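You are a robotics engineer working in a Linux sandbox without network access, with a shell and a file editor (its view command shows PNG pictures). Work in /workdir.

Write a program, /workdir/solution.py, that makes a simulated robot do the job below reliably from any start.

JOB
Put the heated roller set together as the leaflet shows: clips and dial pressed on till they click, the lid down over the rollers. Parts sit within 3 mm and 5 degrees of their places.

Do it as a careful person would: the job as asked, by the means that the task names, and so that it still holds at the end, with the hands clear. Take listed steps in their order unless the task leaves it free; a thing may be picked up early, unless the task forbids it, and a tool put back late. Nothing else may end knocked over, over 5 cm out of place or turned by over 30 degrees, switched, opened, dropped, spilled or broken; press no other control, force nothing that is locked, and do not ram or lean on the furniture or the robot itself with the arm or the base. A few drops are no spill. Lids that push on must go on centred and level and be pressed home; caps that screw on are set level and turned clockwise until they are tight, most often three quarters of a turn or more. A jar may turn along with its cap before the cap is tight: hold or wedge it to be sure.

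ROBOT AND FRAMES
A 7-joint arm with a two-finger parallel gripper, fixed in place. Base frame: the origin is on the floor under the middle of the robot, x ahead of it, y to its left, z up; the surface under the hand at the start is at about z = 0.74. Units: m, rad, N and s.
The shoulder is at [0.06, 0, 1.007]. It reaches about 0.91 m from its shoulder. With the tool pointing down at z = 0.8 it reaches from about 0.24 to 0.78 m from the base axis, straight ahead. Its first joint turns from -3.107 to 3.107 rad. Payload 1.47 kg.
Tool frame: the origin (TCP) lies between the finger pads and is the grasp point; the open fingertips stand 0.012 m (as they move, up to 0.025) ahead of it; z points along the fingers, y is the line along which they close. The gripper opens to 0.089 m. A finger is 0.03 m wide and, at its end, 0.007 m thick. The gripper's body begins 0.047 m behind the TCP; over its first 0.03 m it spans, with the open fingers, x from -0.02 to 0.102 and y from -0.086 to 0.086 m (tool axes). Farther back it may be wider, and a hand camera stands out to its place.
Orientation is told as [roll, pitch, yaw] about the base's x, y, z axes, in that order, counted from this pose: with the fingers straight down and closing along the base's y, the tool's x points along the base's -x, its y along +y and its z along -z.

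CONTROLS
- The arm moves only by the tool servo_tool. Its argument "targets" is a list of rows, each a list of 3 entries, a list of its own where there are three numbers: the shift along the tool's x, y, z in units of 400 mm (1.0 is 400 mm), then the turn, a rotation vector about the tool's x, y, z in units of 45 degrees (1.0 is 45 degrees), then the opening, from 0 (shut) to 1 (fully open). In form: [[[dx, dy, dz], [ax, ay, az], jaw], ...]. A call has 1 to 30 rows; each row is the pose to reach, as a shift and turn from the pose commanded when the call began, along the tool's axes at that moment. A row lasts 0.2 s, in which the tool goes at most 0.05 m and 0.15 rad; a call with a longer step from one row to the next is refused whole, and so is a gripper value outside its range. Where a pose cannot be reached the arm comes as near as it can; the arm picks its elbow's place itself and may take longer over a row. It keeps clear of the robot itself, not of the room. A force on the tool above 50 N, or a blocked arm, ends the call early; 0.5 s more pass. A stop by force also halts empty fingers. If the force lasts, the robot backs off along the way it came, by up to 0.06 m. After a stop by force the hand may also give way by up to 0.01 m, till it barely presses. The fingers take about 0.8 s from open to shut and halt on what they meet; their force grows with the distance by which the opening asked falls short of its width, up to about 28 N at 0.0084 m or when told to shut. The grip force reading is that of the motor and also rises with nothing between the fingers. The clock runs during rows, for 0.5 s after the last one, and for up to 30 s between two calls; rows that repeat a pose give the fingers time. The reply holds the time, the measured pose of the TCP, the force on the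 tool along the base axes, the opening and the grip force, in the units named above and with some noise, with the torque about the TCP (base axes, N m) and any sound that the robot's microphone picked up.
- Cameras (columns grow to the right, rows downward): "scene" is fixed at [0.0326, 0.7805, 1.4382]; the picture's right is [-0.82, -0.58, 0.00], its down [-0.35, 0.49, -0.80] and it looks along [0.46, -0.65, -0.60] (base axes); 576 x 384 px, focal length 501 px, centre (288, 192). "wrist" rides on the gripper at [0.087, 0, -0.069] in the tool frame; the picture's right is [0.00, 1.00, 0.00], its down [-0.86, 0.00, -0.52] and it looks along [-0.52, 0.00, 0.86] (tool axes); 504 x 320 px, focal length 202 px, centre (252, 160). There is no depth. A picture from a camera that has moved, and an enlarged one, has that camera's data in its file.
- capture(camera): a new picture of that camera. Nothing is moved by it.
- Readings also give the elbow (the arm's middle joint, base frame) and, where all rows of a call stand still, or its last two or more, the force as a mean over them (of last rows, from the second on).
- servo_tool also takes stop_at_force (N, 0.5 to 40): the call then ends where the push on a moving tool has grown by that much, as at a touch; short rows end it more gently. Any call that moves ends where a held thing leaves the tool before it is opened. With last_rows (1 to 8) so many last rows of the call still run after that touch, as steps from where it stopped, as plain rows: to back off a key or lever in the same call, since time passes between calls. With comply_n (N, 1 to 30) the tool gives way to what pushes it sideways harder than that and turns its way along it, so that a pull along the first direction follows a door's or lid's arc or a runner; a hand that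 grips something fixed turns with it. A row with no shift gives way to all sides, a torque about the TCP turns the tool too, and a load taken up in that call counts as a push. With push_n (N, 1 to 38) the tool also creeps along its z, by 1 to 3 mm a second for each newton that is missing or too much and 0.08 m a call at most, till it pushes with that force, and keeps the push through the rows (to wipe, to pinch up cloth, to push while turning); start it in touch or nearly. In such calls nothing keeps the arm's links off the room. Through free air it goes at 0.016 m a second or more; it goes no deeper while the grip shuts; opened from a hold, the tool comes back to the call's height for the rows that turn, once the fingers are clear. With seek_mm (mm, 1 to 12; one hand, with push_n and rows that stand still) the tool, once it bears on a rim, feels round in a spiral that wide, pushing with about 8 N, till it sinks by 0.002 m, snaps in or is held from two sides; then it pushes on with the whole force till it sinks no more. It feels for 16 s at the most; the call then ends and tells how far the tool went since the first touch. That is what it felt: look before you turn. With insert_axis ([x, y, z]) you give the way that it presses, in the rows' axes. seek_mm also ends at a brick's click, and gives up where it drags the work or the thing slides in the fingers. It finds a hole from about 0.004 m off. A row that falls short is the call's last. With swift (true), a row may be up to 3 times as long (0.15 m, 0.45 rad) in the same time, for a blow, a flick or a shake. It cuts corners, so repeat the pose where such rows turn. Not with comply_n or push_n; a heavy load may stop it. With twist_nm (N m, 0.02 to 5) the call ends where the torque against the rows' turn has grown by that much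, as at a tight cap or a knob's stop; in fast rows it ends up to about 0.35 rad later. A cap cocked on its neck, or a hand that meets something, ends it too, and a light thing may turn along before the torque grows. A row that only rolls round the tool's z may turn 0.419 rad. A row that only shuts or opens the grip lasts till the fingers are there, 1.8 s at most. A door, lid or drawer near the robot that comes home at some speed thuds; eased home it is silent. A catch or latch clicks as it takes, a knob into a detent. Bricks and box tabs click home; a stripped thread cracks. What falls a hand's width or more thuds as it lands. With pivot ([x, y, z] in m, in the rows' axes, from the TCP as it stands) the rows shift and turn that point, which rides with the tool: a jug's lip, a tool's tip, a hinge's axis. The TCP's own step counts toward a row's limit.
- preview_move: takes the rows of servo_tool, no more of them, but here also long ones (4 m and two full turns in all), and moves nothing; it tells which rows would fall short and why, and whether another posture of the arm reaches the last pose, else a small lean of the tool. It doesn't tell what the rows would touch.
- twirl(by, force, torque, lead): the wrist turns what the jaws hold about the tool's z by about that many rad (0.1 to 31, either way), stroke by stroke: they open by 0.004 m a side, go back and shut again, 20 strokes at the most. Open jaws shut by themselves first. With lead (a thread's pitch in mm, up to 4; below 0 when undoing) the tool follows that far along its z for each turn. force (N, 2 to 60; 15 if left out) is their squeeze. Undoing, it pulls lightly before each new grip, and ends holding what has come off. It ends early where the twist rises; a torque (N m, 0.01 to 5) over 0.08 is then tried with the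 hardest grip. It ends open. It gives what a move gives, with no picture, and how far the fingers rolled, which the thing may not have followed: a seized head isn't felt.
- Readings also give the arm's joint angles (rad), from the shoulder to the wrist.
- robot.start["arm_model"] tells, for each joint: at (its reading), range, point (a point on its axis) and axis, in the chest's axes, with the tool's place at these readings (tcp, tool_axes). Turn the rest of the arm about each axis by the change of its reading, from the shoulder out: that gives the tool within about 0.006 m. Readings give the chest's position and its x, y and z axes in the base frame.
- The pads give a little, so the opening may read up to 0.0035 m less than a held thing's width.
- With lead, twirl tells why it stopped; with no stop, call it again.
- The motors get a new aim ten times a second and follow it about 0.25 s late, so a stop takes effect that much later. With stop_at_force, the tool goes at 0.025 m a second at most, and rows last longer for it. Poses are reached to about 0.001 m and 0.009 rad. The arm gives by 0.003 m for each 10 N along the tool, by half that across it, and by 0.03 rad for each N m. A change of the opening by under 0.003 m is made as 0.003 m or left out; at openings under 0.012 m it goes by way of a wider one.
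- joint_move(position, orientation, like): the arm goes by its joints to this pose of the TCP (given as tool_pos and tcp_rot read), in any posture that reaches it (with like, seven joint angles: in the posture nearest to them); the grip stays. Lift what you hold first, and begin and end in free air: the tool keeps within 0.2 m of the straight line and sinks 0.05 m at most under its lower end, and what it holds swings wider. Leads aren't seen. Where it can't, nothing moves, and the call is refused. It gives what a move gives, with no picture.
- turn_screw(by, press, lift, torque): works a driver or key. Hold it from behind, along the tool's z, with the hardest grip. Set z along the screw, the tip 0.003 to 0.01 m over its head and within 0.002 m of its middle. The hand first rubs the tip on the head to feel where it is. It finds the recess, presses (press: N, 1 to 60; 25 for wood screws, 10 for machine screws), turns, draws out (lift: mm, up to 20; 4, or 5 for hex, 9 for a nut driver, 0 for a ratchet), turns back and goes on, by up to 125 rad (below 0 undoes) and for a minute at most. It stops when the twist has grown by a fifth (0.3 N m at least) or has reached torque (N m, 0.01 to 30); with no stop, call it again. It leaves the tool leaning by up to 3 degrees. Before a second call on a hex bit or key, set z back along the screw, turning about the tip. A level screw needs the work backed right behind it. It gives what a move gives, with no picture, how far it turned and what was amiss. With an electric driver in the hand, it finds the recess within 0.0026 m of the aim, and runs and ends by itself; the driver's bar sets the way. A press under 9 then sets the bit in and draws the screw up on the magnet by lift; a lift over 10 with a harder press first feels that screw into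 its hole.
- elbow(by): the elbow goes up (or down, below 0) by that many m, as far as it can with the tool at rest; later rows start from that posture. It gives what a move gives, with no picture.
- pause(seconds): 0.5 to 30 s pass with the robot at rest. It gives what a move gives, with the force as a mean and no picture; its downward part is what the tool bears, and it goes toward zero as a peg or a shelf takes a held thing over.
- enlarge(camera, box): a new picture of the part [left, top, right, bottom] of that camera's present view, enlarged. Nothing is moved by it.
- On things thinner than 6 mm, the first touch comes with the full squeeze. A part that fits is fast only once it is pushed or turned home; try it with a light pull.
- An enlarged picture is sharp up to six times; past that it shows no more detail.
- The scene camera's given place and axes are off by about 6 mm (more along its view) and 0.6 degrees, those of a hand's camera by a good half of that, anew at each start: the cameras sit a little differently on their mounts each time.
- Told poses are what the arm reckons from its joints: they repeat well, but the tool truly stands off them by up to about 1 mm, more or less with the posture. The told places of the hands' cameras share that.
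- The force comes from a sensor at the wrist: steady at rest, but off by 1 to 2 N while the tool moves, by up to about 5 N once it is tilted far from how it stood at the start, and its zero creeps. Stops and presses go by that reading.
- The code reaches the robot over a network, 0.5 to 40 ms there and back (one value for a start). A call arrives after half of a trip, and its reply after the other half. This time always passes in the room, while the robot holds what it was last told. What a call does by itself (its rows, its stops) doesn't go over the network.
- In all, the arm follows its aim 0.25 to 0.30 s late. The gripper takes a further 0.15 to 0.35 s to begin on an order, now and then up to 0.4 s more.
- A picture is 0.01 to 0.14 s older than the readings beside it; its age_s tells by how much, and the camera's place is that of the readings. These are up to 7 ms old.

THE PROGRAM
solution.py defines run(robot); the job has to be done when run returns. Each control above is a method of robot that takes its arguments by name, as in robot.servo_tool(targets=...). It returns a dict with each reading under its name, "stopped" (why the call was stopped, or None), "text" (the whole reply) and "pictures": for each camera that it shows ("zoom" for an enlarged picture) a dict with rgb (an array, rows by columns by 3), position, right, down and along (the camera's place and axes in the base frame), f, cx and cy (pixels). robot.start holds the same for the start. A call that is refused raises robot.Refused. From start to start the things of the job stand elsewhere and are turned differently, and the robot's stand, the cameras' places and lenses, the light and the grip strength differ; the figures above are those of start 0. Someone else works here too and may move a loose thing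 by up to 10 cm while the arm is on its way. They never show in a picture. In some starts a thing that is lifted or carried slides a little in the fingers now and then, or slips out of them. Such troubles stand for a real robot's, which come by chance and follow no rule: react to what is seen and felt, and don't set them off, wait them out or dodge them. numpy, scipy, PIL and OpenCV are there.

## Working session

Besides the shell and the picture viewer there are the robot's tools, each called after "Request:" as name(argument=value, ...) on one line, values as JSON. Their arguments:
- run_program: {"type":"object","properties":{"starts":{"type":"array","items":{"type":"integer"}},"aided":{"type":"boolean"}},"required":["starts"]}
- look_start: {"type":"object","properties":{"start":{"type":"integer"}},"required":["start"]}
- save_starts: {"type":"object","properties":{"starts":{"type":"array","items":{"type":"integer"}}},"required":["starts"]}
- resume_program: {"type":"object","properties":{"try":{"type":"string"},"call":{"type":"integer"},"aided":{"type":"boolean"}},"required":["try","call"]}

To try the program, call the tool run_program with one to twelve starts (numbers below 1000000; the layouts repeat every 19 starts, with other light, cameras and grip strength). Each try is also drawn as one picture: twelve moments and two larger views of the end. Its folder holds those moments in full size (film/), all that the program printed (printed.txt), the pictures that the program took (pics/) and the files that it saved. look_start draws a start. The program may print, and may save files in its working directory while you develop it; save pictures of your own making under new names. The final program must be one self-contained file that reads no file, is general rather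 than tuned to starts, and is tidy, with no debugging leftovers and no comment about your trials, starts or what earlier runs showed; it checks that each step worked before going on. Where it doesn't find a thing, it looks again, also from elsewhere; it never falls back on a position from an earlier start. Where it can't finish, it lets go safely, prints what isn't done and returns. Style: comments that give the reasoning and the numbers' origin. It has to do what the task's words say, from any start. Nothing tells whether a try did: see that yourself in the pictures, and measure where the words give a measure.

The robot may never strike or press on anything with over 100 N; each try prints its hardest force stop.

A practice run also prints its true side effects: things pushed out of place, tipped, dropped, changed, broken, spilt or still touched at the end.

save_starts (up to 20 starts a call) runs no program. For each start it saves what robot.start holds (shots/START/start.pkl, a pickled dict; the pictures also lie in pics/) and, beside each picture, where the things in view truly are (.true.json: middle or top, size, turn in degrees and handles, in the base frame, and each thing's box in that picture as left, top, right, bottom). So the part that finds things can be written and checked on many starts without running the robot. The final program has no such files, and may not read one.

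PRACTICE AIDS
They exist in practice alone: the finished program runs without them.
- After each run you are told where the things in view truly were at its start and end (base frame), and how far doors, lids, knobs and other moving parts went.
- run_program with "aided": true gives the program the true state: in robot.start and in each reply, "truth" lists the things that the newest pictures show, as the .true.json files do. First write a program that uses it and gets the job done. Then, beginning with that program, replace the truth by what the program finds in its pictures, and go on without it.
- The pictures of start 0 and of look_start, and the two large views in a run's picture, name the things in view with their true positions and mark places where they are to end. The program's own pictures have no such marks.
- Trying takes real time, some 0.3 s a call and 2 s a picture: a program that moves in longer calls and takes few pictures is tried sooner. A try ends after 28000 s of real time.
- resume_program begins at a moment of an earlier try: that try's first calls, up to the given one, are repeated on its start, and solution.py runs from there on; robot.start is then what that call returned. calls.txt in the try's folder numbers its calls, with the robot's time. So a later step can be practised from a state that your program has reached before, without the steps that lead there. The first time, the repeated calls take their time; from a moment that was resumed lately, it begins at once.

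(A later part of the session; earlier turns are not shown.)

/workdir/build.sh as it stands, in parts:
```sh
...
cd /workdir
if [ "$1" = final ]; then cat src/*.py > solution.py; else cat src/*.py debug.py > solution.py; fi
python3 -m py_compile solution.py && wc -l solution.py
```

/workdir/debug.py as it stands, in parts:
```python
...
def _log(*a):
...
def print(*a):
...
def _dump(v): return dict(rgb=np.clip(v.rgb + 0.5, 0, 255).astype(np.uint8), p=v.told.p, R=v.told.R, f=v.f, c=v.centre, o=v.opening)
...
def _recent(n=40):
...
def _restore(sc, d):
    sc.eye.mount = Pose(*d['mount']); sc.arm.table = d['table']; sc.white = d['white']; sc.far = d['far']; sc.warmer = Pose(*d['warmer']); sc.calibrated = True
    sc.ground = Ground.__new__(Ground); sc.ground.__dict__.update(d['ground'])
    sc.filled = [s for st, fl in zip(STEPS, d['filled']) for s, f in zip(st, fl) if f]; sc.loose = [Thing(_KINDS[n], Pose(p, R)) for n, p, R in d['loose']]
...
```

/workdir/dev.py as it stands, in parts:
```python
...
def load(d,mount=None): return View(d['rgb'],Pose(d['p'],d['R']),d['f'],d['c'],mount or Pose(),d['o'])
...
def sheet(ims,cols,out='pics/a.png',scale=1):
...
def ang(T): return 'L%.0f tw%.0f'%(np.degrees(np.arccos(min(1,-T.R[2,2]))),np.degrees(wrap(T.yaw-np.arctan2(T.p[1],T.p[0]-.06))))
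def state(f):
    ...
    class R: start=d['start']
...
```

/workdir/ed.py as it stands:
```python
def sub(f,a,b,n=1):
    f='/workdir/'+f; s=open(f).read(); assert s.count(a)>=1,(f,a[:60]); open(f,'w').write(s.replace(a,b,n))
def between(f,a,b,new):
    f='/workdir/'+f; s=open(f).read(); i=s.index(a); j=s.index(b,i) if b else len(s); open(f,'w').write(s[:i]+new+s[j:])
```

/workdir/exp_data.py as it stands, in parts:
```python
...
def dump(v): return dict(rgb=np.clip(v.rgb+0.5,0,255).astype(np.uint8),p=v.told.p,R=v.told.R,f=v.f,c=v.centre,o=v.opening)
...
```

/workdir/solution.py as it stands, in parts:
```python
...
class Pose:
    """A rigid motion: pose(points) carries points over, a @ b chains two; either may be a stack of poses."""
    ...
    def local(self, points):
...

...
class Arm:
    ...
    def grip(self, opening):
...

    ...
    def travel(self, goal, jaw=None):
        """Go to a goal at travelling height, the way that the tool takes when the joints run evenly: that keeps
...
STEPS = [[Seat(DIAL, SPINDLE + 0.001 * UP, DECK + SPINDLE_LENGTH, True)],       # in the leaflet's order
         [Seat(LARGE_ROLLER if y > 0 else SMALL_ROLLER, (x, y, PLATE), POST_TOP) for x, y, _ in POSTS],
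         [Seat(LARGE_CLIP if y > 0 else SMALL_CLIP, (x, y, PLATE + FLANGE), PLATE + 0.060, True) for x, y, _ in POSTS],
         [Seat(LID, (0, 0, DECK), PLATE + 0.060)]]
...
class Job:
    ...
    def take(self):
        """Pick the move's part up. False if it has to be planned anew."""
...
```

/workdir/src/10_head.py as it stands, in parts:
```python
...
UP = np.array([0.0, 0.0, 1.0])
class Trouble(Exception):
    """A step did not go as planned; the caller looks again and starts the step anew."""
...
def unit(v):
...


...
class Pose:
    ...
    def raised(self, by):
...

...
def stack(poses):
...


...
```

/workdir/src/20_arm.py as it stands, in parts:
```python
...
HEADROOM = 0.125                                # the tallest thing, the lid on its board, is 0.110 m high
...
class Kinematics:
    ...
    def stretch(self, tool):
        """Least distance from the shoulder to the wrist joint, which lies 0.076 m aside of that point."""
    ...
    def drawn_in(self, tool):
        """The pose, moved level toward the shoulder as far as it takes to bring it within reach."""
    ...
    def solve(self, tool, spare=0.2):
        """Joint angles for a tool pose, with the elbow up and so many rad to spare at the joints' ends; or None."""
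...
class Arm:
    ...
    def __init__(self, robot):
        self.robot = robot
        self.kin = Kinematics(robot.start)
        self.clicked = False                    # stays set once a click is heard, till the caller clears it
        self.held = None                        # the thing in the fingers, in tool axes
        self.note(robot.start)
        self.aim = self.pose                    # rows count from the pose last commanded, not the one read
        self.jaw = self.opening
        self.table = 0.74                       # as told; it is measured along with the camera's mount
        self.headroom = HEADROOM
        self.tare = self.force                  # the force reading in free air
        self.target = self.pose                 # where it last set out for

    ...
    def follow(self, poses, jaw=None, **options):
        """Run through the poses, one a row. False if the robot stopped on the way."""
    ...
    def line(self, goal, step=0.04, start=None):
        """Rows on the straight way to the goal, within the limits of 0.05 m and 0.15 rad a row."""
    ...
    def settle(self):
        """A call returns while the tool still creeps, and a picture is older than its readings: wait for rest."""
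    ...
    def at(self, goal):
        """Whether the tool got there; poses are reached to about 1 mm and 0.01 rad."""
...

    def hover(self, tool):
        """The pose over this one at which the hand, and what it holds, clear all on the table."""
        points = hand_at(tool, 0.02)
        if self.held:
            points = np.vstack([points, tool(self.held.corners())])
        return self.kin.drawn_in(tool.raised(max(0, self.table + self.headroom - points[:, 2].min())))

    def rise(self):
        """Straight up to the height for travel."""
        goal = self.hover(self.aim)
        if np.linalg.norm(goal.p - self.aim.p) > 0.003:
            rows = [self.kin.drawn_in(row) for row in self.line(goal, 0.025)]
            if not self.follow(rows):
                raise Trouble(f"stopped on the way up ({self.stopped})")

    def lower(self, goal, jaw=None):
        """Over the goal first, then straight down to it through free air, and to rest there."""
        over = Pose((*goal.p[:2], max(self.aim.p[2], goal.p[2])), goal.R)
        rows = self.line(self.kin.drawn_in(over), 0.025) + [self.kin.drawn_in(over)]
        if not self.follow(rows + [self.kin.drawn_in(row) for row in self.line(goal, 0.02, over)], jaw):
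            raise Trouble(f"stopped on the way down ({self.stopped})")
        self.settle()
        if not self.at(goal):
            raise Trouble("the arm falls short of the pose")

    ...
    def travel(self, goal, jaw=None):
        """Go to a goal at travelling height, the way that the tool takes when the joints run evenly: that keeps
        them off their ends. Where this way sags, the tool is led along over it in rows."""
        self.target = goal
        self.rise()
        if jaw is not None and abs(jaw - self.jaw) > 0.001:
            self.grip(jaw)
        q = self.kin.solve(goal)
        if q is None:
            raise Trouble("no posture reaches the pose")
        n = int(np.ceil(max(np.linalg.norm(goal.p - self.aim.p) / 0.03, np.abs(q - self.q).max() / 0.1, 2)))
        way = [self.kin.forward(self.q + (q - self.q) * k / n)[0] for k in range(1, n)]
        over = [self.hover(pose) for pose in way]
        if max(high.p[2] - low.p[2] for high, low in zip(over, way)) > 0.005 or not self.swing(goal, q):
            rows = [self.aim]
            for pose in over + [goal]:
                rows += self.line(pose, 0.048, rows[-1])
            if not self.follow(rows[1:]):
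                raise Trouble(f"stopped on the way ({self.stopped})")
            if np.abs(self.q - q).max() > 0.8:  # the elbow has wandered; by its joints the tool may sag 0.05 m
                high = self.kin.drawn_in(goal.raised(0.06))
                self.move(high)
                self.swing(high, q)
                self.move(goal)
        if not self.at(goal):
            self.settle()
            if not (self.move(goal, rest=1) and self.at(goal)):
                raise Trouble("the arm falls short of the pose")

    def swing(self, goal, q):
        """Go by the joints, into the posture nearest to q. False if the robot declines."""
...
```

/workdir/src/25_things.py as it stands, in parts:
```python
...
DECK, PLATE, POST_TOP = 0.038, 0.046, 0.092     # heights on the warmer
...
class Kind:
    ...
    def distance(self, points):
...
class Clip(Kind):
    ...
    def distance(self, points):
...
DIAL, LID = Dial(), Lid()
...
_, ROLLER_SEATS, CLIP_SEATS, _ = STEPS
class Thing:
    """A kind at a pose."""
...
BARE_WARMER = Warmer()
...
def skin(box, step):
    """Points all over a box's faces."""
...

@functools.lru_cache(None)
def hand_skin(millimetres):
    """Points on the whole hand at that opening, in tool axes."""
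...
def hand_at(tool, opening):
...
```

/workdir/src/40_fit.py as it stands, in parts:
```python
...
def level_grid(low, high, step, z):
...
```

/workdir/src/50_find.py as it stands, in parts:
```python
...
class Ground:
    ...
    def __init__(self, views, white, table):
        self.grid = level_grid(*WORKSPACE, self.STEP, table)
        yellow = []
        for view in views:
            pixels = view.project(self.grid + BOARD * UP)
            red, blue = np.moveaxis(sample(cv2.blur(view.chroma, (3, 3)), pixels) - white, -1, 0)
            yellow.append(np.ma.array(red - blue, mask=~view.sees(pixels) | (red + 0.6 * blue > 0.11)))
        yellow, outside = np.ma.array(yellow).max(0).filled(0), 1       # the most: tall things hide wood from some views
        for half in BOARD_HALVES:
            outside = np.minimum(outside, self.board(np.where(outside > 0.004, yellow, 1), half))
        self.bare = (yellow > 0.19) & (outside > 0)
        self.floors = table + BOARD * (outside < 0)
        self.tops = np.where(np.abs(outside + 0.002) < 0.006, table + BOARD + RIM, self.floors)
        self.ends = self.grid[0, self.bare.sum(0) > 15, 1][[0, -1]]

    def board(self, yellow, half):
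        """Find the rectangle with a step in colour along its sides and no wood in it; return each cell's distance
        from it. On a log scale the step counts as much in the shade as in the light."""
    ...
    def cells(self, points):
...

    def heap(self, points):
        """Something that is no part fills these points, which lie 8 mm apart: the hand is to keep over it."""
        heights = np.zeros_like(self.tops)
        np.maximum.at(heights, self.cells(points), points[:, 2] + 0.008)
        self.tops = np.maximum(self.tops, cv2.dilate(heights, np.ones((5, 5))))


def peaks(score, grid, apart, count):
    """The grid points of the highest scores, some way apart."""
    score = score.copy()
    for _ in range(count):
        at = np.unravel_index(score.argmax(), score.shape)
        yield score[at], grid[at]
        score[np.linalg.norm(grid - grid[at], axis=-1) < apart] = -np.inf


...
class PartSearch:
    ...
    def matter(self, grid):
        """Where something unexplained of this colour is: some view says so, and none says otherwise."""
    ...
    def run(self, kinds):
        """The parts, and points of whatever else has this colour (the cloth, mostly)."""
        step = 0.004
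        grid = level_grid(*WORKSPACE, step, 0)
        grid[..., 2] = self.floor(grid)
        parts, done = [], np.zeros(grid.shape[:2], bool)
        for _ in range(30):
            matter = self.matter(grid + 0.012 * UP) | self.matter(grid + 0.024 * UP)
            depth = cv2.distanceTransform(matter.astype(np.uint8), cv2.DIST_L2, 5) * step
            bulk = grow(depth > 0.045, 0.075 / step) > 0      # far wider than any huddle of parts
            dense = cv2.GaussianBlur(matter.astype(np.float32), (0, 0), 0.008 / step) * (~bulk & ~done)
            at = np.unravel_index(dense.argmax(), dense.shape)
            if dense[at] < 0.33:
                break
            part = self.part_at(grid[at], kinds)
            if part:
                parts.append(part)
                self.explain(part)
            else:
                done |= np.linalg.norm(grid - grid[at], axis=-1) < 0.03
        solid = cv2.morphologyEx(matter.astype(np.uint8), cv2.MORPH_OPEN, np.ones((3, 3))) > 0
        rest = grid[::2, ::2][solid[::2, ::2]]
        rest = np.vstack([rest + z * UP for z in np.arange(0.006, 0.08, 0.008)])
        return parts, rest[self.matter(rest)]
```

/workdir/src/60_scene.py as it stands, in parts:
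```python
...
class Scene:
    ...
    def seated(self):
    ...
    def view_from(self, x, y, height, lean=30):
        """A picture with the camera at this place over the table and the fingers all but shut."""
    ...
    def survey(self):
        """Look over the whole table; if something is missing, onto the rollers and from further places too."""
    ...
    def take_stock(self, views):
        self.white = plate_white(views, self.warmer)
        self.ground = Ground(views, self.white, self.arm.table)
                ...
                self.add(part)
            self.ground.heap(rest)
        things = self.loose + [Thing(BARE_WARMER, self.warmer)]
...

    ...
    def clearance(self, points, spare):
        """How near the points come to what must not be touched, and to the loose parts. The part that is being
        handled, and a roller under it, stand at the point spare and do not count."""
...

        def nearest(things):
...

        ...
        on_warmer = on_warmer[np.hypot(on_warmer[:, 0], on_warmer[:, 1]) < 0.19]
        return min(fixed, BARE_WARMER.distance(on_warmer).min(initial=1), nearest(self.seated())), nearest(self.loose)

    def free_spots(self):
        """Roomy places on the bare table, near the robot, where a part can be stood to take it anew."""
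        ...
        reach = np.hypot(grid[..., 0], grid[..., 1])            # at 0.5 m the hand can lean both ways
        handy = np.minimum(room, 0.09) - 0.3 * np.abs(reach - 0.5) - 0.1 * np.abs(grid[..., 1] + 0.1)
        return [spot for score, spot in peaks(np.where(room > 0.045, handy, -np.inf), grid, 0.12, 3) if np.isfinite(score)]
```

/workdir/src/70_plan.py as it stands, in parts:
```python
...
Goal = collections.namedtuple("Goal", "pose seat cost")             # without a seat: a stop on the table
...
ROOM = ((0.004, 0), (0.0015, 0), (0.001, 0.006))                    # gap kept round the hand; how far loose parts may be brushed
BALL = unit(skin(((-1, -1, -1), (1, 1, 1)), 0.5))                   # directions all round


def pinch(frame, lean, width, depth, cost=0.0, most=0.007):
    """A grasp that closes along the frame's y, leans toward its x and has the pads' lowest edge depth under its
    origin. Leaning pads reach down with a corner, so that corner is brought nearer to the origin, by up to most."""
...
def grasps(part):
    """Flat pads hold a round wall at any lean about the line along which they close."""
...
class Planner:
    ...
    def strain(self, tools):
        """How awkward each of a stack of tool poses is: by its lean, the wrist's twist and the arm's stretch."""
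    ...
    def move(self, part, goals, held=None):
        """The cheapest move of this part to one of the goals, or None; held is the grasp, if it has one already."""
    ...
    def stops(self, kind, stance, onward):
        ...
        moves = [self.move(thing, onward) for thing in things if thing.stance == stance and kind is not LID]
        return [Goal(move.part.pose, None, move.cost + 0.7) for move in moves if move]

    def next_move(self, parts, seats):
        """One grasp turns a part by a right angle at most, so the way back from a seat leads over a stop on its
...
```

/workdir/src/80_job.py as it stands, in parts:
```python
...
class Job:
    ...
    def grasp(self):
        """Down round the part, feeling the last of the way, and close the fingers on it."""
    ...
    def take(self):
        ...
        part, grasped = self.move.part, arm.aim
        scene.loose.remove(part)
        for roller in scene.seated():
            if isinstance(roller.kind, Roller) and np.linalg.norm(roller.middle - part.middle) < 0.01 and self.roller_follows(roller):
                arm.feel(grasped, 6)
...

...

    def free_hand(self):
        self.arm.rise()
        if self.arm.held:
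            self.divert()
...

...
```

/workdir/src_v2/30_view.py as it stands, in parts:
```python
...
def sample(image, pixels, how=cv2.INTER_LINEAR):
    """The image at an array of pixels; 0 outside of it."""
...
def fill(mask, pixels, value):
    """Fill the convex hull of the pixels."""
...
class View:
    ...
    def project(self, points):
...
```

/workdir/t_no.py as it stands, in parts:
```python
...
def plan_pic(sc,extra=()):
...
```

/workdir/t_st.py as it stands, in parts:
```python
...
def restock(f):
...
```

View /workdir/runs/022_start55/film.png

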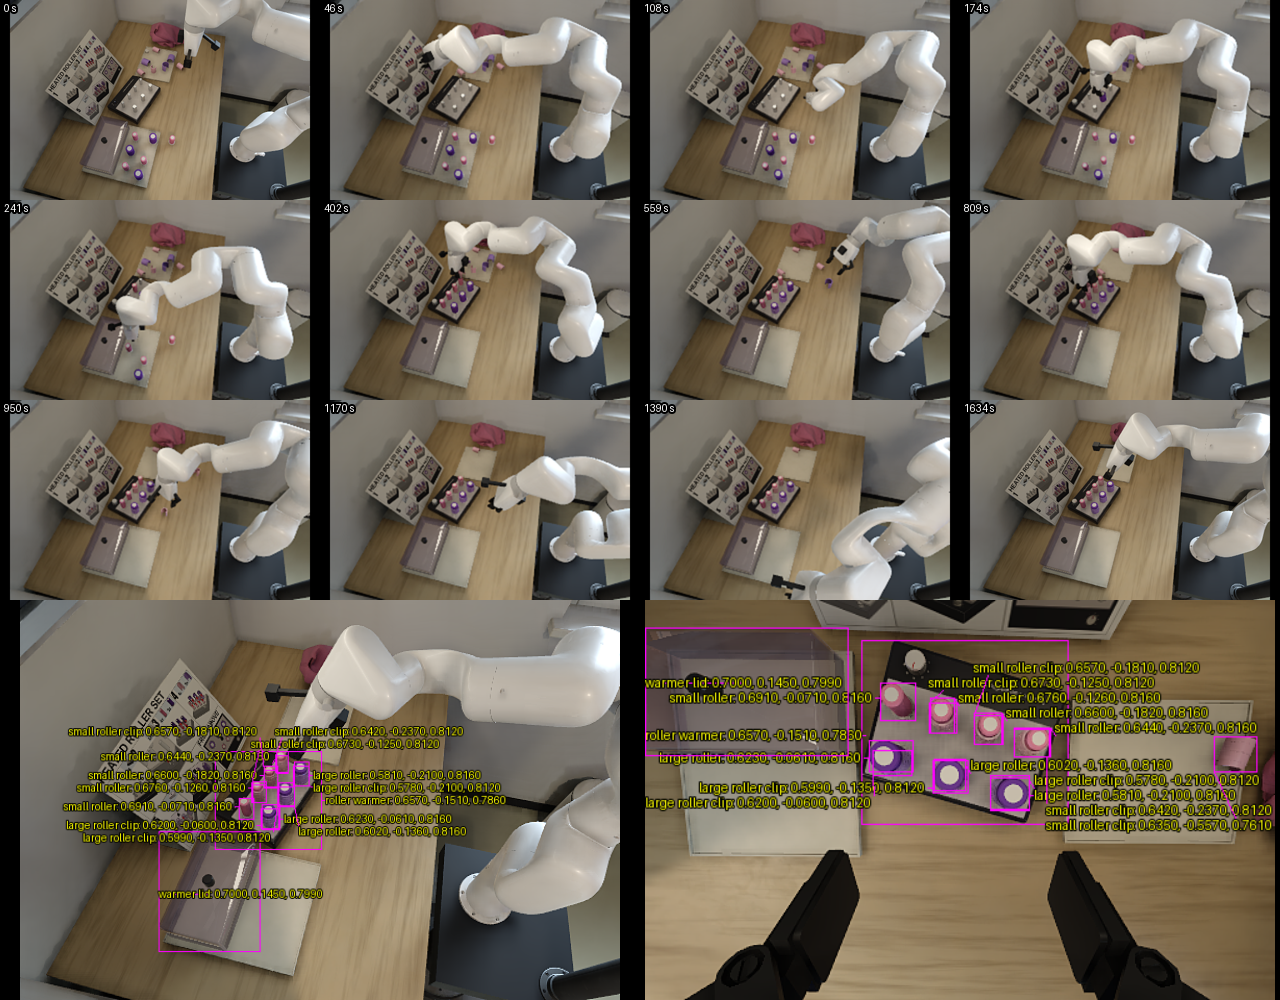

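```bash
cd /workdir; cat > t_55.py <<'EOF'
from t_no import *
f=sorted(glob.glob('runs/022_start55/m*.pkl'))[-1]; job=state(f); sc=job.scene; P=job.planner
part=[t for t in sc.loose if t.kind.colour][0]; print(part.middle, part.pose.R[:,2], sc.ground.ends, sc.far)
G=list(grasps(part)); T=part.pose@stack([g.tool for g in G]); c=P.strain(T); print(len(G),np.isfinite(c).sum(), P.kin.stretch(T).min())
for k in np.argsort(P.kin.stretch(T))[:14]:
    t=part.pose@G[k].tool; print(ang(t),G[k].width,'st %.3f'%P.kin.stretch(t),'c %.1f'%c[k],np.array(sc.clearance(hand_at(t,G[k].width+.007),part.middle)),P.kin.solve(t,.3) is not None,P.kin.solve(sc.arm.hover(t),.3) is not None)
sheet([plan_pic(sc)],1,scale=.6)
EOF
python3 t_55.py; grep -n "^17[5-9] \|^ *17[5-9]" runs/022_start55/calls.txt | cut -c1-220; python3 - <<'EOF'
import pickle,glob,numpy as np
for d,n in (('022_start55',178),('022_start63',68)):
    print(sorted(glob.glob(f'/workdir/runs/{d}/s*.pkl'))[:3])
    s=pickle.load(open([x for x in sorted(glob.glob(f'/workdir/runs/{d}/s0*.pkl')) if int(x[-8:-4])>n][0],'rb'))
    print([(t['name'],t['centre']) for t in s['truth'] if t['name'] in('small roller','heat dial')])
EOF
```

```text
[ 0.6337 -0.5576  0.7581] [ 0.9544 -0.2986  0.0024] [-0.72  0.4 ] 0.7818360691762954
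228 80 0.5650295623320315
L60 tw27 0.0318 st 0.565 c 0.9 [-0.0296  0.01  ] True True
L60 tw-153 0.0318 st 0.565 c 1.9 [-0.0296  0.01  ] True True
L60 tw-153 0.0318 st 0.566 c 1.9 [-0.0336  0.01  ] True True
L60 tw27 0.0318 st 0.566 c 0.9 [-0.0336  0.01  ] True True
L55 tw27 0.0318 st 0.570 c 0.8 [-0.0241  0.01  ] True True
L55 tw-153 0.0318 st 0.570 c 1.8 [-0.0241  0.01  ] True True
L55 tw-153 0.0318 st 0.570 c 1.8 [-0.0281  0.01  ] True True
L55 tw27 0.0318 st 0.570 c 0.8 [-0.0281  0.01  ] True True
L60 tw27 0.0318 st 0.571 c 0.9 [-0.0326  0.01  ] True True
L60 tw-153 0.0318 st 0.571 c 1.9 [-0.0326  0.01  ] True True
L60 tw-153 0.0318 st 0.572 c 1.9 [-0.0366  0.01  ] True True
L60 tw27 0.0318 st 0.572 c 0.9 [-0.0366  0.01  ] True True
L50 tw27 0.0318 st 0.575 c 0.6 [-0.0247  0.01  ] True True
L50 tw-153 0.0318 st 0.575 c 1.7 [-0.0247  0.01  ] True True
175:175 237.7 s pause
176:176 240.1 s servo_tool
177:177 241.5 s servo_tool
178:178 243.1 s servo_tool
179:179 244.5 s servo_tool
['/workdir/runs/022_start55/s0061.pkl', '/workdir/runs/022_start55/s0218.pkl', '/workdir/runs/022_start55/s0532.pkl']
[('small roller', [0.51, 0.175, 0.778]), ('small roller', [0.405, 0.045, 0.77]), ('small roller', [0.661, -0.182, 0.816]), ('small roller', [0.597, 0.134, 0.778])]
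['/workdir/runs/022_start63/s0059.pkl', '/workdir/runs/022_start63/s0106.pkl', '/workdir/runs/022_start63/s0424.pkl']
[('small roller', [0.56, 0.325, 0.778]), ('small roller', [0.546, 0.189, 0.778]), ('small roller', [0.638, 0.356, 0.778]), ('small roller', [0.633, 0.223, 0.778])]
```

View /workdir/runs/022_start61/film.png

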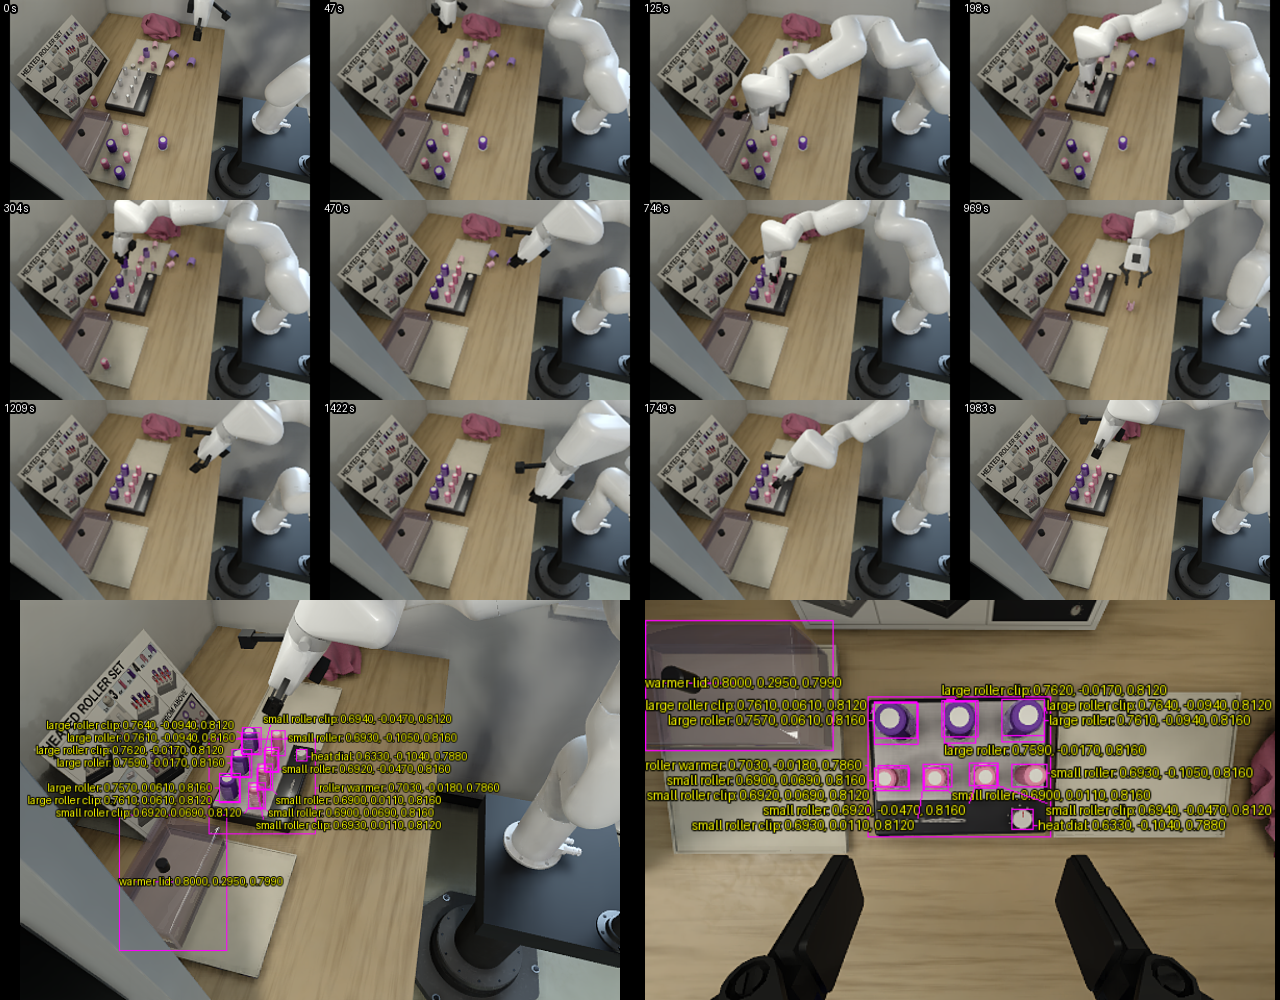

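```bash
cd /workdir; cat >> t_55.py <<'EOF'
from t_st import restock
d,j2,views=restock(sorted(glob.glob('runs/022_start55/s0*.pkl'))[-1])
g=sc.ground; i,j=g.cells(part.middle); print(((g.tops[i-14:i+15:2,j-14:j+15:2]-sc.arm.table)*1000).round().astype(int))
print(len(views))
sheet([np.clip(views[k].rgb,0,255).astype(np.uint8)[100:540,400:1008] for k in (3,4)],2)
EOF
python3 t_55.py | tail -17
```

```text
L50 tw-153 0.0318 st 0.575 c 1.7 [-0.0247  0.01  ] True True
[[86 86  0 10 10  8  8  8  8  8  8  8  8  8  8]
 [86 86  0 10 10  8  8  8  8  8  8  8  8  8  8]
 [86 86  0 10 10  8  8  8  8  8  8  8  8  8  8]
 [86 86  0 10 10  8  8  8  8  8  8  8  8  8  8]
 [86 86  0 10 10  8  8  8  8  8  8  8  8  8  8]
 [86 86  0 10 10  8  8  8  8  8  8  8  8  8  8]
 [86  0  0 10 10  8  8  8  8  8  8  8  8  8  8]
 [86  0  0 10 10  8  8  8  8  8  8  8  8  8  8]
 [ 0  0  0 10 10  8  8  8  8  8  8  8  8  8  8]
 [ 0  0  0 10 10  8  8  8  8  8  8  8  8  8  8]
 [ 0  0  0 10 10  8  8  8  8  8  8  8  8  8  8]
 [ 0  0  0 10 10  8  8  8  8  8  8  8  8  8  8]
 [ 0  0  0 10 10  8  8  8  8  8  8  8  8  8  8]
 [ 0  0  0 10 10  8  8  8  8  8  8  8  8  8  8]
 [ 0  0  0 10 10  8  8  8  8  8  8  8  8  8  8]]
6
```

View /workdir/pics/a.png

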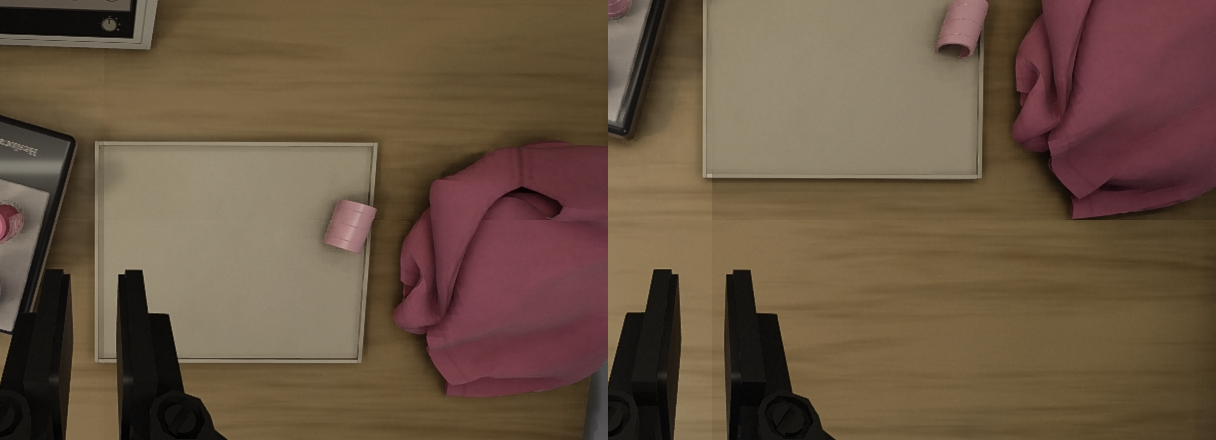

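```bash
cd /workdir; cat > t_cl.py <<'EOF'
from t_st import *
d,j2,views=restock(sorted(glob.glob('runs/022_start55/s0*.pkl'))[-1])
T=d['table']; best=None
Z=np.arange(0,0.11,0.002); S=[]
for z in Z:
    g=level_grid((0.48,-0.78),(0.74,-0.56),0.001,T+z); im=[sample(np.log(views[k].smooth.mean(-1)+10),views[k].project(g)) for k in (3,4)]
    im=[i-cv2.GaussianBlur(i,(0,0),4) for i in im]; B=lambda a:cv2.GaussianBlur(a,(0,0),5)
    S.append(B(im[0]*im[1])/np.sqrt(B(im[0]**2)*B(im[1]**2)+1e-7))
S=np.array(S); H=Z[S.argmax(0)]*1000*(S.max(0)>.6)
print('y:',(-0.78+np.arange(0,220,10)*.001).round(2)[::-1]); print(H[10::20,::10][::-1,::-1].astype(int))
EOF
python3 t_cl.py
```

```text
y: [-0.57 -0.58 -0.59 -0.6  -0.61 -0.62 -0.63 -0.64 -0.65 -0.66 -0.67 -0.68 -0.69 -0.7  -0.71 -0.72 -0.73 -0.74 -0.75 -0.76 -0.77 -0.78]
[[ 40  42   0   0   0  44  46  22  24   0   0   0   0   0   0   0   0   0   0   0  52  46]
 [ 10  10  10   0   0   0  28   0   0  80  78  78   0   0   0   0  66  54  66  58  50  46]
 [ 18  12   4   0   0   0   0   0  40   0   0   0   0   0  72  96  88  80  72  64  56  48]
 [ 40  24  16   4   0  28  22  70  72   0   0   0   0   0   0   0   0   0   0   0   0   0]
 [ 32  30  30   0   0   0  64  66  68 106 102   0   0   0   0   0   0   0   0   0   0   0]
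 [ 28  24  16   4  10   8  60  62  62   0   0   0   0   0   0   0   0   0   0   0   0   0]
 [ 40  20  12   0   8   6  32  56  54  46   0   0   0   0   0   0   0   0   0   0   0   0]
 [ 40  24   2   0   0   4  32  26  50  42   0   0   0   0   0   0   0   0   0   0   0   0]
 [ 36  14   4   0  10  40  30  28  46  38  28  18   0   0   0   0   0   0   0   0   0   0]
 [ 32  10   4   0   6   6  24  28  38  32   0   0   0   0   0   0   0   0   0   0   0   0]
 [ 36  24   6   0   6   6   0  24  34  46   0   0   0   0   0   0   0   0   0   0   0   0]
 [ 12  10   4   0   0   0   0   2  14  10   0   0   0   0   0   0   0   0   0   0   0   0]
 [ 10  10  10   0   0 100   0  10  14  16  16  32   0   0   0   0   0  32  32   0   0   0]]
```

```bash
cd /workdir; cat > t_x.py <<'EOF'
from t_no import *
ims=[]
for d in sorted(glob.glob('runs/022_start*')):
    job=state(sorted(glob.glob(d+'/m*.pkl'))[-2]); sc=job.scene; g=sc.ground
    print(d[-2:],'front %.3f'%g.grid[g.bare.sum(1)>40,0,0][0],g.ends,[tuple(s[:2].round(2).tolist()) for s in sc.free_spots()])
EOF
python3 t_x.py
```

```text
55 front 0.220 [-0.72  0.4 ] [(0.48, -0.1), (0.44, -0.22), (0.38, -0.32)]
56 front 0.244 [-0.628  0.596] [(0.5, 0.07), (0.49, -0.12), (0.44, 0.18)]
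57 front 0.220 [-0.576  0.644] [(0.4, -0.08), (0.42, 0.04), (0.38, 0.16)]
58 front 0.220 [-0.72   0.504] [(0.4, -0.29), (0.32, -0.38), (0.42, 0.01)]
59 front 0.220 [-0.628  0.596] [(0.45, -0.06), (0.36, -0.35), (0.45, 0.06)]
60 front 0.244 [-0.628  0.596] [(0.48, -0.1), (0.5, 0.02), (0.35, -0.36)]
61 front 0.220 [-0.676  0.552] [(0.49, -0.1), (0.45, -0.22), (0.5, 0.02)]
62 front 0.240 [-0.576  0.644] [(0.46, -0.04), (0.36, -0.35), (0.45, 0.08)]
63 front 0.240 [-0.676  0.64 ] [(0.49, 0.08), (0.39, -0.32), (0.5, -0.12)]
64 front 0.240 [-0.676  0.548] [(0.48, -0.1), (0.5, 0.02), (0.38, -0.3)]
65 front 0.240 [-0.628  0.596] [(0.46, -0.1), (0.4, -0.29), (0.46, 0.08)]
66 front 0.220 [-0.72  0.5 ] [(0.4, -0.19), (0.4, -0.07), (0.41, 0.05)]
```

```bash
cd /workdir; cp -r src src_v3; cat > /tmp/e.py <<'EOF'
import sys; sys.path.insert(0,'/workdir')
from ed import *
# ---- heap as footprint + height
sub('src/50_find.py','''        self.ends = self.grid[0, self.bare.sum(0) > 15, 1][[0, -1]]
''','''        self.ends = self.grid[0, self.bare.sum(0) > 15, 1][[0, -1]]
        self.front = self.grid[self.bare.sum(1) > 15, 0, 0][0]
        self.heap_tops, self.heap_gaps = np.zeros_like(self.tops), np.ones_like(self.tops)
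''')
between('src/50_find.py','    def heap(self, points):','\n\ndef peaks','''    def exposure(self, points):
        """How far they lie within 0.2 m of the front edge, which is as far as a dropped part tumbles."""
        return np.maximum(self.front + 0.2 - points[..., 0], 0)

    def add_heap(self, tops):
        """Something that is no part stands so high in each cell; 0 where there is nothing."""
        outside, inside = (cv2.distanceTransform(mask.astype(np.uint8), cv2.DIST_L2, 5) for mask in (tops == 0, tops > 0))
        self.heap_gaps = np.minimum(self.heap_gaps, (outside - inside) * self.STEP)
        self.heap_tops = np.maximum(self.heap_tops, cv2.dilate(tops, np.ones((9, 9))))

    def heap_distance(self, points):
        cells = self.cells(points)
        return np.maximum(self.heap_gaps[cells], points[..., 2] - self.heap_tops[cells])
''')
between('src/50_find.py','        solid = cv2.morphologyEx(matter',None,'''        levels = [self.matter(grid + z * UP) for z in np.arange(0.006, 0.1, 0.008)]
        solid = cv2.morphologyEx(levels[0].astype(np.uint8), cv2.MORPH_OPEN, np.ones((3, 3)))
        return parts, solid * (grid[..., 2] + 0.006 + 0.008 * np.sum(levels, 0))
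''')
sub('src/50_find.py','"""The parts, and points of whatever else has this colour (the cloth, mostly)."""','"""The parts, and the height over each cell of whatever else has this colour (the cloth, mostly)."""')
sub('src/60_scene.py','self.ground.heap(rest)','self.ground.add_heap(rest)')
sub('src/60_scene.py','''        return min(fixed, BARE_WARMER.distance(on_warmer).min(initial=1), nearest(self.seated())), nearest(self.loose)
''','''        return (min(fixed, BARE_WARMER.distance(on_warmer).min(initial=1), nearest(self.seated())),
                min(nearest(self.loose), self.ground.heap_distance(points).min()))

    def relief(self):
        """The height over each point at which a part is carried: 0.02 m over all that stands within 0.04 m of it.
        The lower it is carried, the less far it tumbles if it slips."""
        ground = self.ground
        tops = np.maximum(np.maximum(ground.tops, ground.heap_tops), self.arm.table + 0.015)
        warmer = Thing(BARE_WARMER, self.warmer)
        for thing in self.loose + [warmer]:
            corners, mask = thing.corners(), np.zeros(tops.shape, np.uint8)
            fill(mask, np.transpose(ground.cells(corners))[:, ::-1], 1)
            tops = np.maximum(tops, mask * (self.arm.table + PLATE + 0.060 if thing is warmer else corners[:, 2].max()))
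        tops = cv2.dilate(tops, cv2.getStructuringElement(cv2.MORPH_ELLIPSE, (21, 21))) + 0.02
        return lambda points: tops[ground.cells(points)]
''')
sub('src/60_scene.py','"""How near the points come to what must not be touched, and to the loose parts.','"""How near the points come to what must not be touched, and to loose things.')
sub('src/60_scene.py','handy = np.minimum(room, 0.09) - 0.3 * np.abs(reach - 0.5) - 0.1 * np.abs(grid[..., 1] + 0.1)','handy = np.minimum(room, 0.09) - 0.3 * (np.abs(reach - 0.5) + self.ground.exposure(grid)) - 0.1 * np.abs(grid[..., 1] + 0.1)')
sub('src/70_plan.py','return [Goal(move.part.pose, None, move.cost + 0.7) for move in moves if move]','return [Goal(move.part.pose, None, move.cost + 0.7 + 5 * self.scene.ground.exposure(move.part.middle)) for move in moves if move]')
# ---- low carrying
sub('src/20_arm.py','''        self.headroom = HEADROOM
''','''        self.headroom = HEADROOM
        self.relief = None                      # gives lower heights for travel, while all things' places are known
''')
between('src/20_arm.py','    def hover(self, tool):','    def rise(self):','''    def hover(self, tool, high=False):
        """The pose over this one at which the hand, and what it holds, clear all on the table."""
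        points, least = hand_at(tool, 0.02), self.table + self.headroom
        if self.held:
            points = np.vstack([points, tool(self.held.corners()), tool((0, 0, -0.26)) + 0.08 * BALL])      # with the wrist
            if self.relief and not high:
                least = self.relief(points)
        return self.kin.drawn_in(tool.raised(max(0, (least - points[:, 2]).max())))

''')
between('src/20_arm.py','        over = [self.hover(pose) for pose in way]','        if not self.at(goal):\n            self.settle()','''        over = [self.hover(pose) for pose in way]
        if self.held or max(high.p[2] - low.p[2] for high, low in zip(over, way)) > 0.005 or not self.swing(goal, q):
            rows, heights = [self.aim], stack(over).p[:, 2]
            for k, pose in enumerate(over):     # it climbs a row early and sinks a row late, by 0.02 m a row
                height = (heights - 0.02 * np.maximum(np.abs(np.arange(n - 1) - k) - 1, 0)).max()
                rows += self.line(self.kin.drawn_in(pose.raised(height - heights[k])), 0.048, rows[-1])
            if not self.follow(rows[1:] + self.line(goal, 0.03, rows[-1])):
                raise Trouble(f"stopped on the way ({self.stopped})")
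            if np.abs(self.q - q).max() > 0.8:  # the elbow has wandered; by its joints the tool may sag 0.05 m
                high = self.kin.drawn_in(self.hover(goal, True).raised(0.06))
                self.move(high)
                self.swing(high, q)
                self.move(goal)
''')
sub('src/20_arm.py','them off their ends. Where this way sags, the tool is led along over it in rows."""','them off their ends. Where this way sags, or with a part in hand, the tool is led along over it in rows."""')
sub('src/70_plan.py',"BALL = unit(skin(((-1, -1, -1), (1, 1, 1)), 0.5))                   # directions all round\n",'')
sub('src/25_things.py','''@functools.lru_cache(None)
def hand_skin''','''BALL = unit(skin(((-1, -1, -1), (1, 1, 1)), 0.5))       # directions all round


@functools.lru_cache(None)
def hand_skin''')
sub('src/80_job.py','''        scene.loose.remove(part)
        for roller''','''        scene.loose.remove(part)
        arm.relief = None if part.kind is LID else scene.relief()
        for roller''')
sub('src/80_job.py','''    def free_hand(self):
        self.arm.rise()''','''    def free_hand(self):
        self.arm.relief = None
        self.arm.rise()''')
EOF
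python3 /tmp/e.py; ./build.sh; cat > t_55.py <<'EOF'
from t_no import *
from t_st import restock
d,job,views=restock(sorted(glob.glob('runs/022_start55/s0*.pkl'))[-1]); sc=job.scene; sc.take_stock(views); P=job.planner
part=[t for t in sc.loose if t.kind.colour][0]
m=P.next_move([part],[s for s in CLIP_SEATS if s not in sc.filled]); print(m and (m.cost,P.margin,ang(part.pose@m.grasp.tool),m.opening,m.goal.pose.p,sc.clearance(hand_at(part.pose@m.grasp.tool,m.opening),part.middle)))
r=sc.relief()(sc.ground.grid)-sc.arm.table
sheet([cv2.resize((np.clip(x,0,.13)*1900).astype(np.uint8)[::-1,::-1],None,fx=2,fy=2) for x in (r,np.maximum(sc.ground.heap_tops-.74,0)*(sc.ground.heap_gaps<0))],1)
EOF
python3 t_55.py
```

```text
2145 solution.py
(np.float64(2.0688966882930835), 0.004, 'L45 tw27', 0.0458, array([ 0.444 , -0.216 ,  0.7847]), (np.float64(0.004089457607469591), np.float64(0.00800000037997961)))
```

View /workdir/pics/a.png

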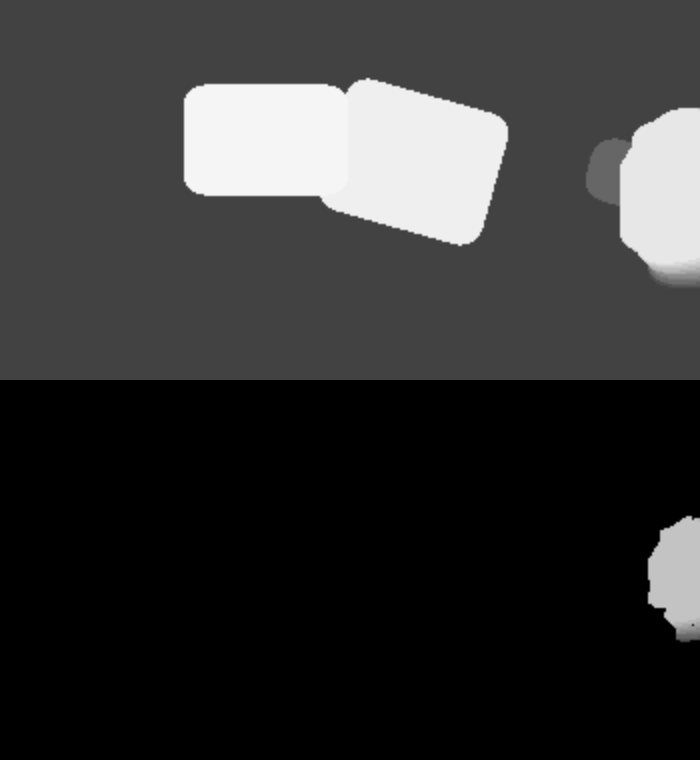

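```bash
cd /workdir; cat > /tmp/e.py <<'EOF'
import sys; sys.path.insert(0,'/workdir')
from ed import *
sub('src/60_scene.py','''        tops = np.maximum(np.maximum(ground.tops, ground.heap_tops), self.arm.table + 0.015)
''','''        leaflet = self.arm.table + np.clip(2 * (ground.grid[..., 0] - self.far - 0.025), 0.015, 0.1)
        tops = np.max([ground.tops, ground.heap_tops, leaflet], 0)
''')
for f in ('debug.py','dev.py'):
    sub(f,"sc.ground.__dict__.update(d['ground'])","sc.ground.__dict__.update(dict(front=0.23,heap_tops=0*d['ground']['tops'],heap_gaps=1+0*d['ground']['tops'])); sc.ground.__dict__.update(d['ground'])")
EOF
python3 /tmp/e.py; cat > exp6.py <<'EOF'
def _work6(self):
    arm, sc = self.arm, self.scene; rng = np.random.default_rng(int(arm.robot.start['t'])); sc.survey()
    for k in range(7):
        parts = [p for p in sc.loose if isinstance(p.kind, Clip)]
        if not parts: break
        self.move = self.planner.next_move(parts, [s for s in CLIP_SEATS if s not in sc.filled])
        try:
            if not self.take(): continue
            at = sc.warmer((rng.uniform(-.1, .1), rng.uniform(-.06, .05), 0)); R = arm.aim.R if rng.random() < .5 else (self.move.goal.pose @ self.move.grasp.tool).R
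            arm.relief = None; arm.headroom = .15
            g = arm.hover(Pose(at - R @ arm.held.middle, R)); arm.travel(g); arm.headroom = .125
            g = arm.hover(g.raised(-.1)); arm.move(g.raised(.004)); name = arm.held.kind.name; arm.held = None; arm.grip(arm.opening + .012); arm.headroom = .15; arm.rise()
        except Trouble as t:
            _log('TROUBLE', t); arm.held = None; continue
        V = []
        for x, y in ((-0.08, 0.02), (0, -0.06), (0.08, 0.02), (0, 0.08)):
            p = sc.warmer((x, y, 0)); V.append(sc.view_from(p[0] - 0.01, p[1], 0.3))
        T = _recent(12)
        _pk.dump(dict(survey=[_dump(v) for v in V], mount=(sc.eye.mount.p, sc.eye.mount.R), warmer=(sc.warmer.p, sc.warmer.R), table=arm.table, truth=T, filled=[[s in sc.filled for s in st] for st in STEPS]), open(f'd{k}.pkl', 'wb'))
        _log('DROP', name, [(np.round(sc.warmer.local(t['centre']) * 1000).astype(int).tolist(), t['tilt']) for t in T if name.replace('clip', 'roller clip') == t['name'] and np.abs(sc.warmer.local(t['centre'])[:2]).max() < .14])
Job.work = _work6
Job.leave = lambda self: None
EOF
./build.sh; cat exp6.py >> solution.py; grep "MOVE.*clip" runs/022_start64/log.txt | head -1 | cut -c1-30; grep "MOVE.*clip" runs/022_start59/log.txt | cut -c1-24,100-112 | head -12; ls runs/022_start64/m02*
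```

```text
2146 solution.py
[235] MOVE small clip [ 0.5904
[241] MOVE small clip [  -0.0506  0.7
[264] MOVE large clip [ 6   -0.348   
[285] MOVE large clip [ 1 0.0386 0.83
[307] MOVE small clip [ 6   -0.348   
[325] MOVE small clip [ 1 0.0073 0.83
[349] MOVE small clip! [0.034  0.7567
[370] MOVE small clip! [.0072 0.7903]
[393] MOVE small clip [ 6   -0.348   
[413] MOVE small clip [  0.0656 0.789
[437] MOVE small clip! [ 0.034  0.756
[461] MOVE small clip! [.0656 0.7901]
[489] MOVE large clip [    -0.348   0
runs/022_start64/m0213.pkl
runs/022_start64/m0235.pkl
runs/022_start64/m0258.pkl
runs/022_start64/m0280.pkl
runs/022_start64/m0298.pkl
```

```bash
cd /workdir; echo /workdir/runs/022_start64/m0235.pkl > resume.txt
```

```text
(no output)
```

Request:
resume_program(try="022_start64", call=235, aided=true)

```text
start 64: the program ran to its end; ended at 584 s after 280 calls; force stops 0; side effects: none; picture: runs/023_start64/film.png
truly, at the start (base frame, m): roller warmer middle [0.691, -0.006, 0.786], turned -100.0 degrees; large roller middle [0.565, 0.39, 0.778], turned -90.0 degrees; large roller middle [0.551, 0.191, 0.778], turned -45.0 degrees; large roller middle [0.616, 0.308, 0.778], turned 24.0 degrees; small roller middle [0.503, 0.364, 0.77], turned -6.0 degrees; small roller middle [0.502, 0.289, 0.77], turned 15.0 degrees; small roller middle [0.632, 0.37, 0.778], turned -90.0 degrees; small roller middle [0.633, 0.223, 0.778], turned -90.0 degrees; warmer lid middle [0.75, 0.295, 0.799], turned -90.0 degrees; large roller clip middle [0.571, -0.27, 0.765], turned 175.0 degrees; large roller clip middle [0.412, -0.408, 0.757], turned -172.0 degrees; large roller clip middle [0.674, -0.188, 0.765], turned -95.0 degrees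; small roller clip middle [0.586, -0.332, 0.77], turned -160.0 degrees; small roller clip middle [0.595, -0.203, 0.77], turned -110.0 degrees; small roller clip middle [0.669, -0.391, 0.761], turned 64.0 degrees; small roller clip middle [0.726, -0.32, 0.761], turned 125.0 degrees
truly, at the end (base frame, m): roller warmer middle [0.691, -0.006, 0.786], turned -100.0 degrees; large roller middle [0.761, 0.061, 0.816], turned -109.0 degrees; large roller middle [0.747, -0.015, 0.816], turned -58.0 degrees; large roller middle [0.733, -0.092, 0.816], turned 2.0 degrees; small roller middle [0.685, 0.024, 0.816], turned -47.0 degrees; small roller middle [0.665, -0.09, 0.816], turned -24.0 degrees; small roller middle [0.675, -0.032, 0.816], turned -128.0 degrees; small roller middle [0.695, 0.082, 0.816], turned -99.0 degrees; warmer lid middle [0.75, 0.295, 0.799], turned -90.0 degrees; large roller clip middle [0.527, -0.011, 0.757], turned 54.0 degrees; large roller clip middle [0.63, -0.148, 0.76], turned -99.0 degrees; large roller clip middle [0.666, 0.001, 0.808], turned 153.0 degrees; small roller clip middle [0.752, -0.202, 0.762], turned -46.0 degrees; small roller clip middle [0.629, -0.052, 0.796], turned 20.0 degrees; small roller clip middle [0.406, 0.13, 0.753], turned 65.0 degrees; small roller clip middle [0.837, -0.101, 0.753], turned 86.0 degrees
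Not done; not in place: 3 x large clip, 4 x small clip, 1 x lid
```

```bash
cd /workdir; grep -E "DROP|TROUBLE|Error|STOPPED" runs/023_start64/log.txt | cut -c1-200; cat > t_x.py <<'EOF'
from dev import *
d=pickle.load(open(sorted(glob.glob(f'runs/{sys.argv[1]}/d?.pkl'))[-1],'rb'))
sheet([v['rgb'][40:480,200:800] for v in d['survey']],2)
EOF
python3 t_x.py 023_start64
```

```text
[40] DROP small clip [([56, -75, 56], 102)]
[78] DROP small clip [([56, -75, 56], 102)]
[120] DROP small clip [([56, -75, 56], 102)]
[159] DROP large clip [([-3, -47, 68], 0)]
[201] DROP large clip [([-3, -47, 68], 0)]
[240] DROP small clip [([56, -75, 56], 102), ([68, 139, 13], 90)]
[280] DROP large clip [([-3, -47, 68], 0)]
```

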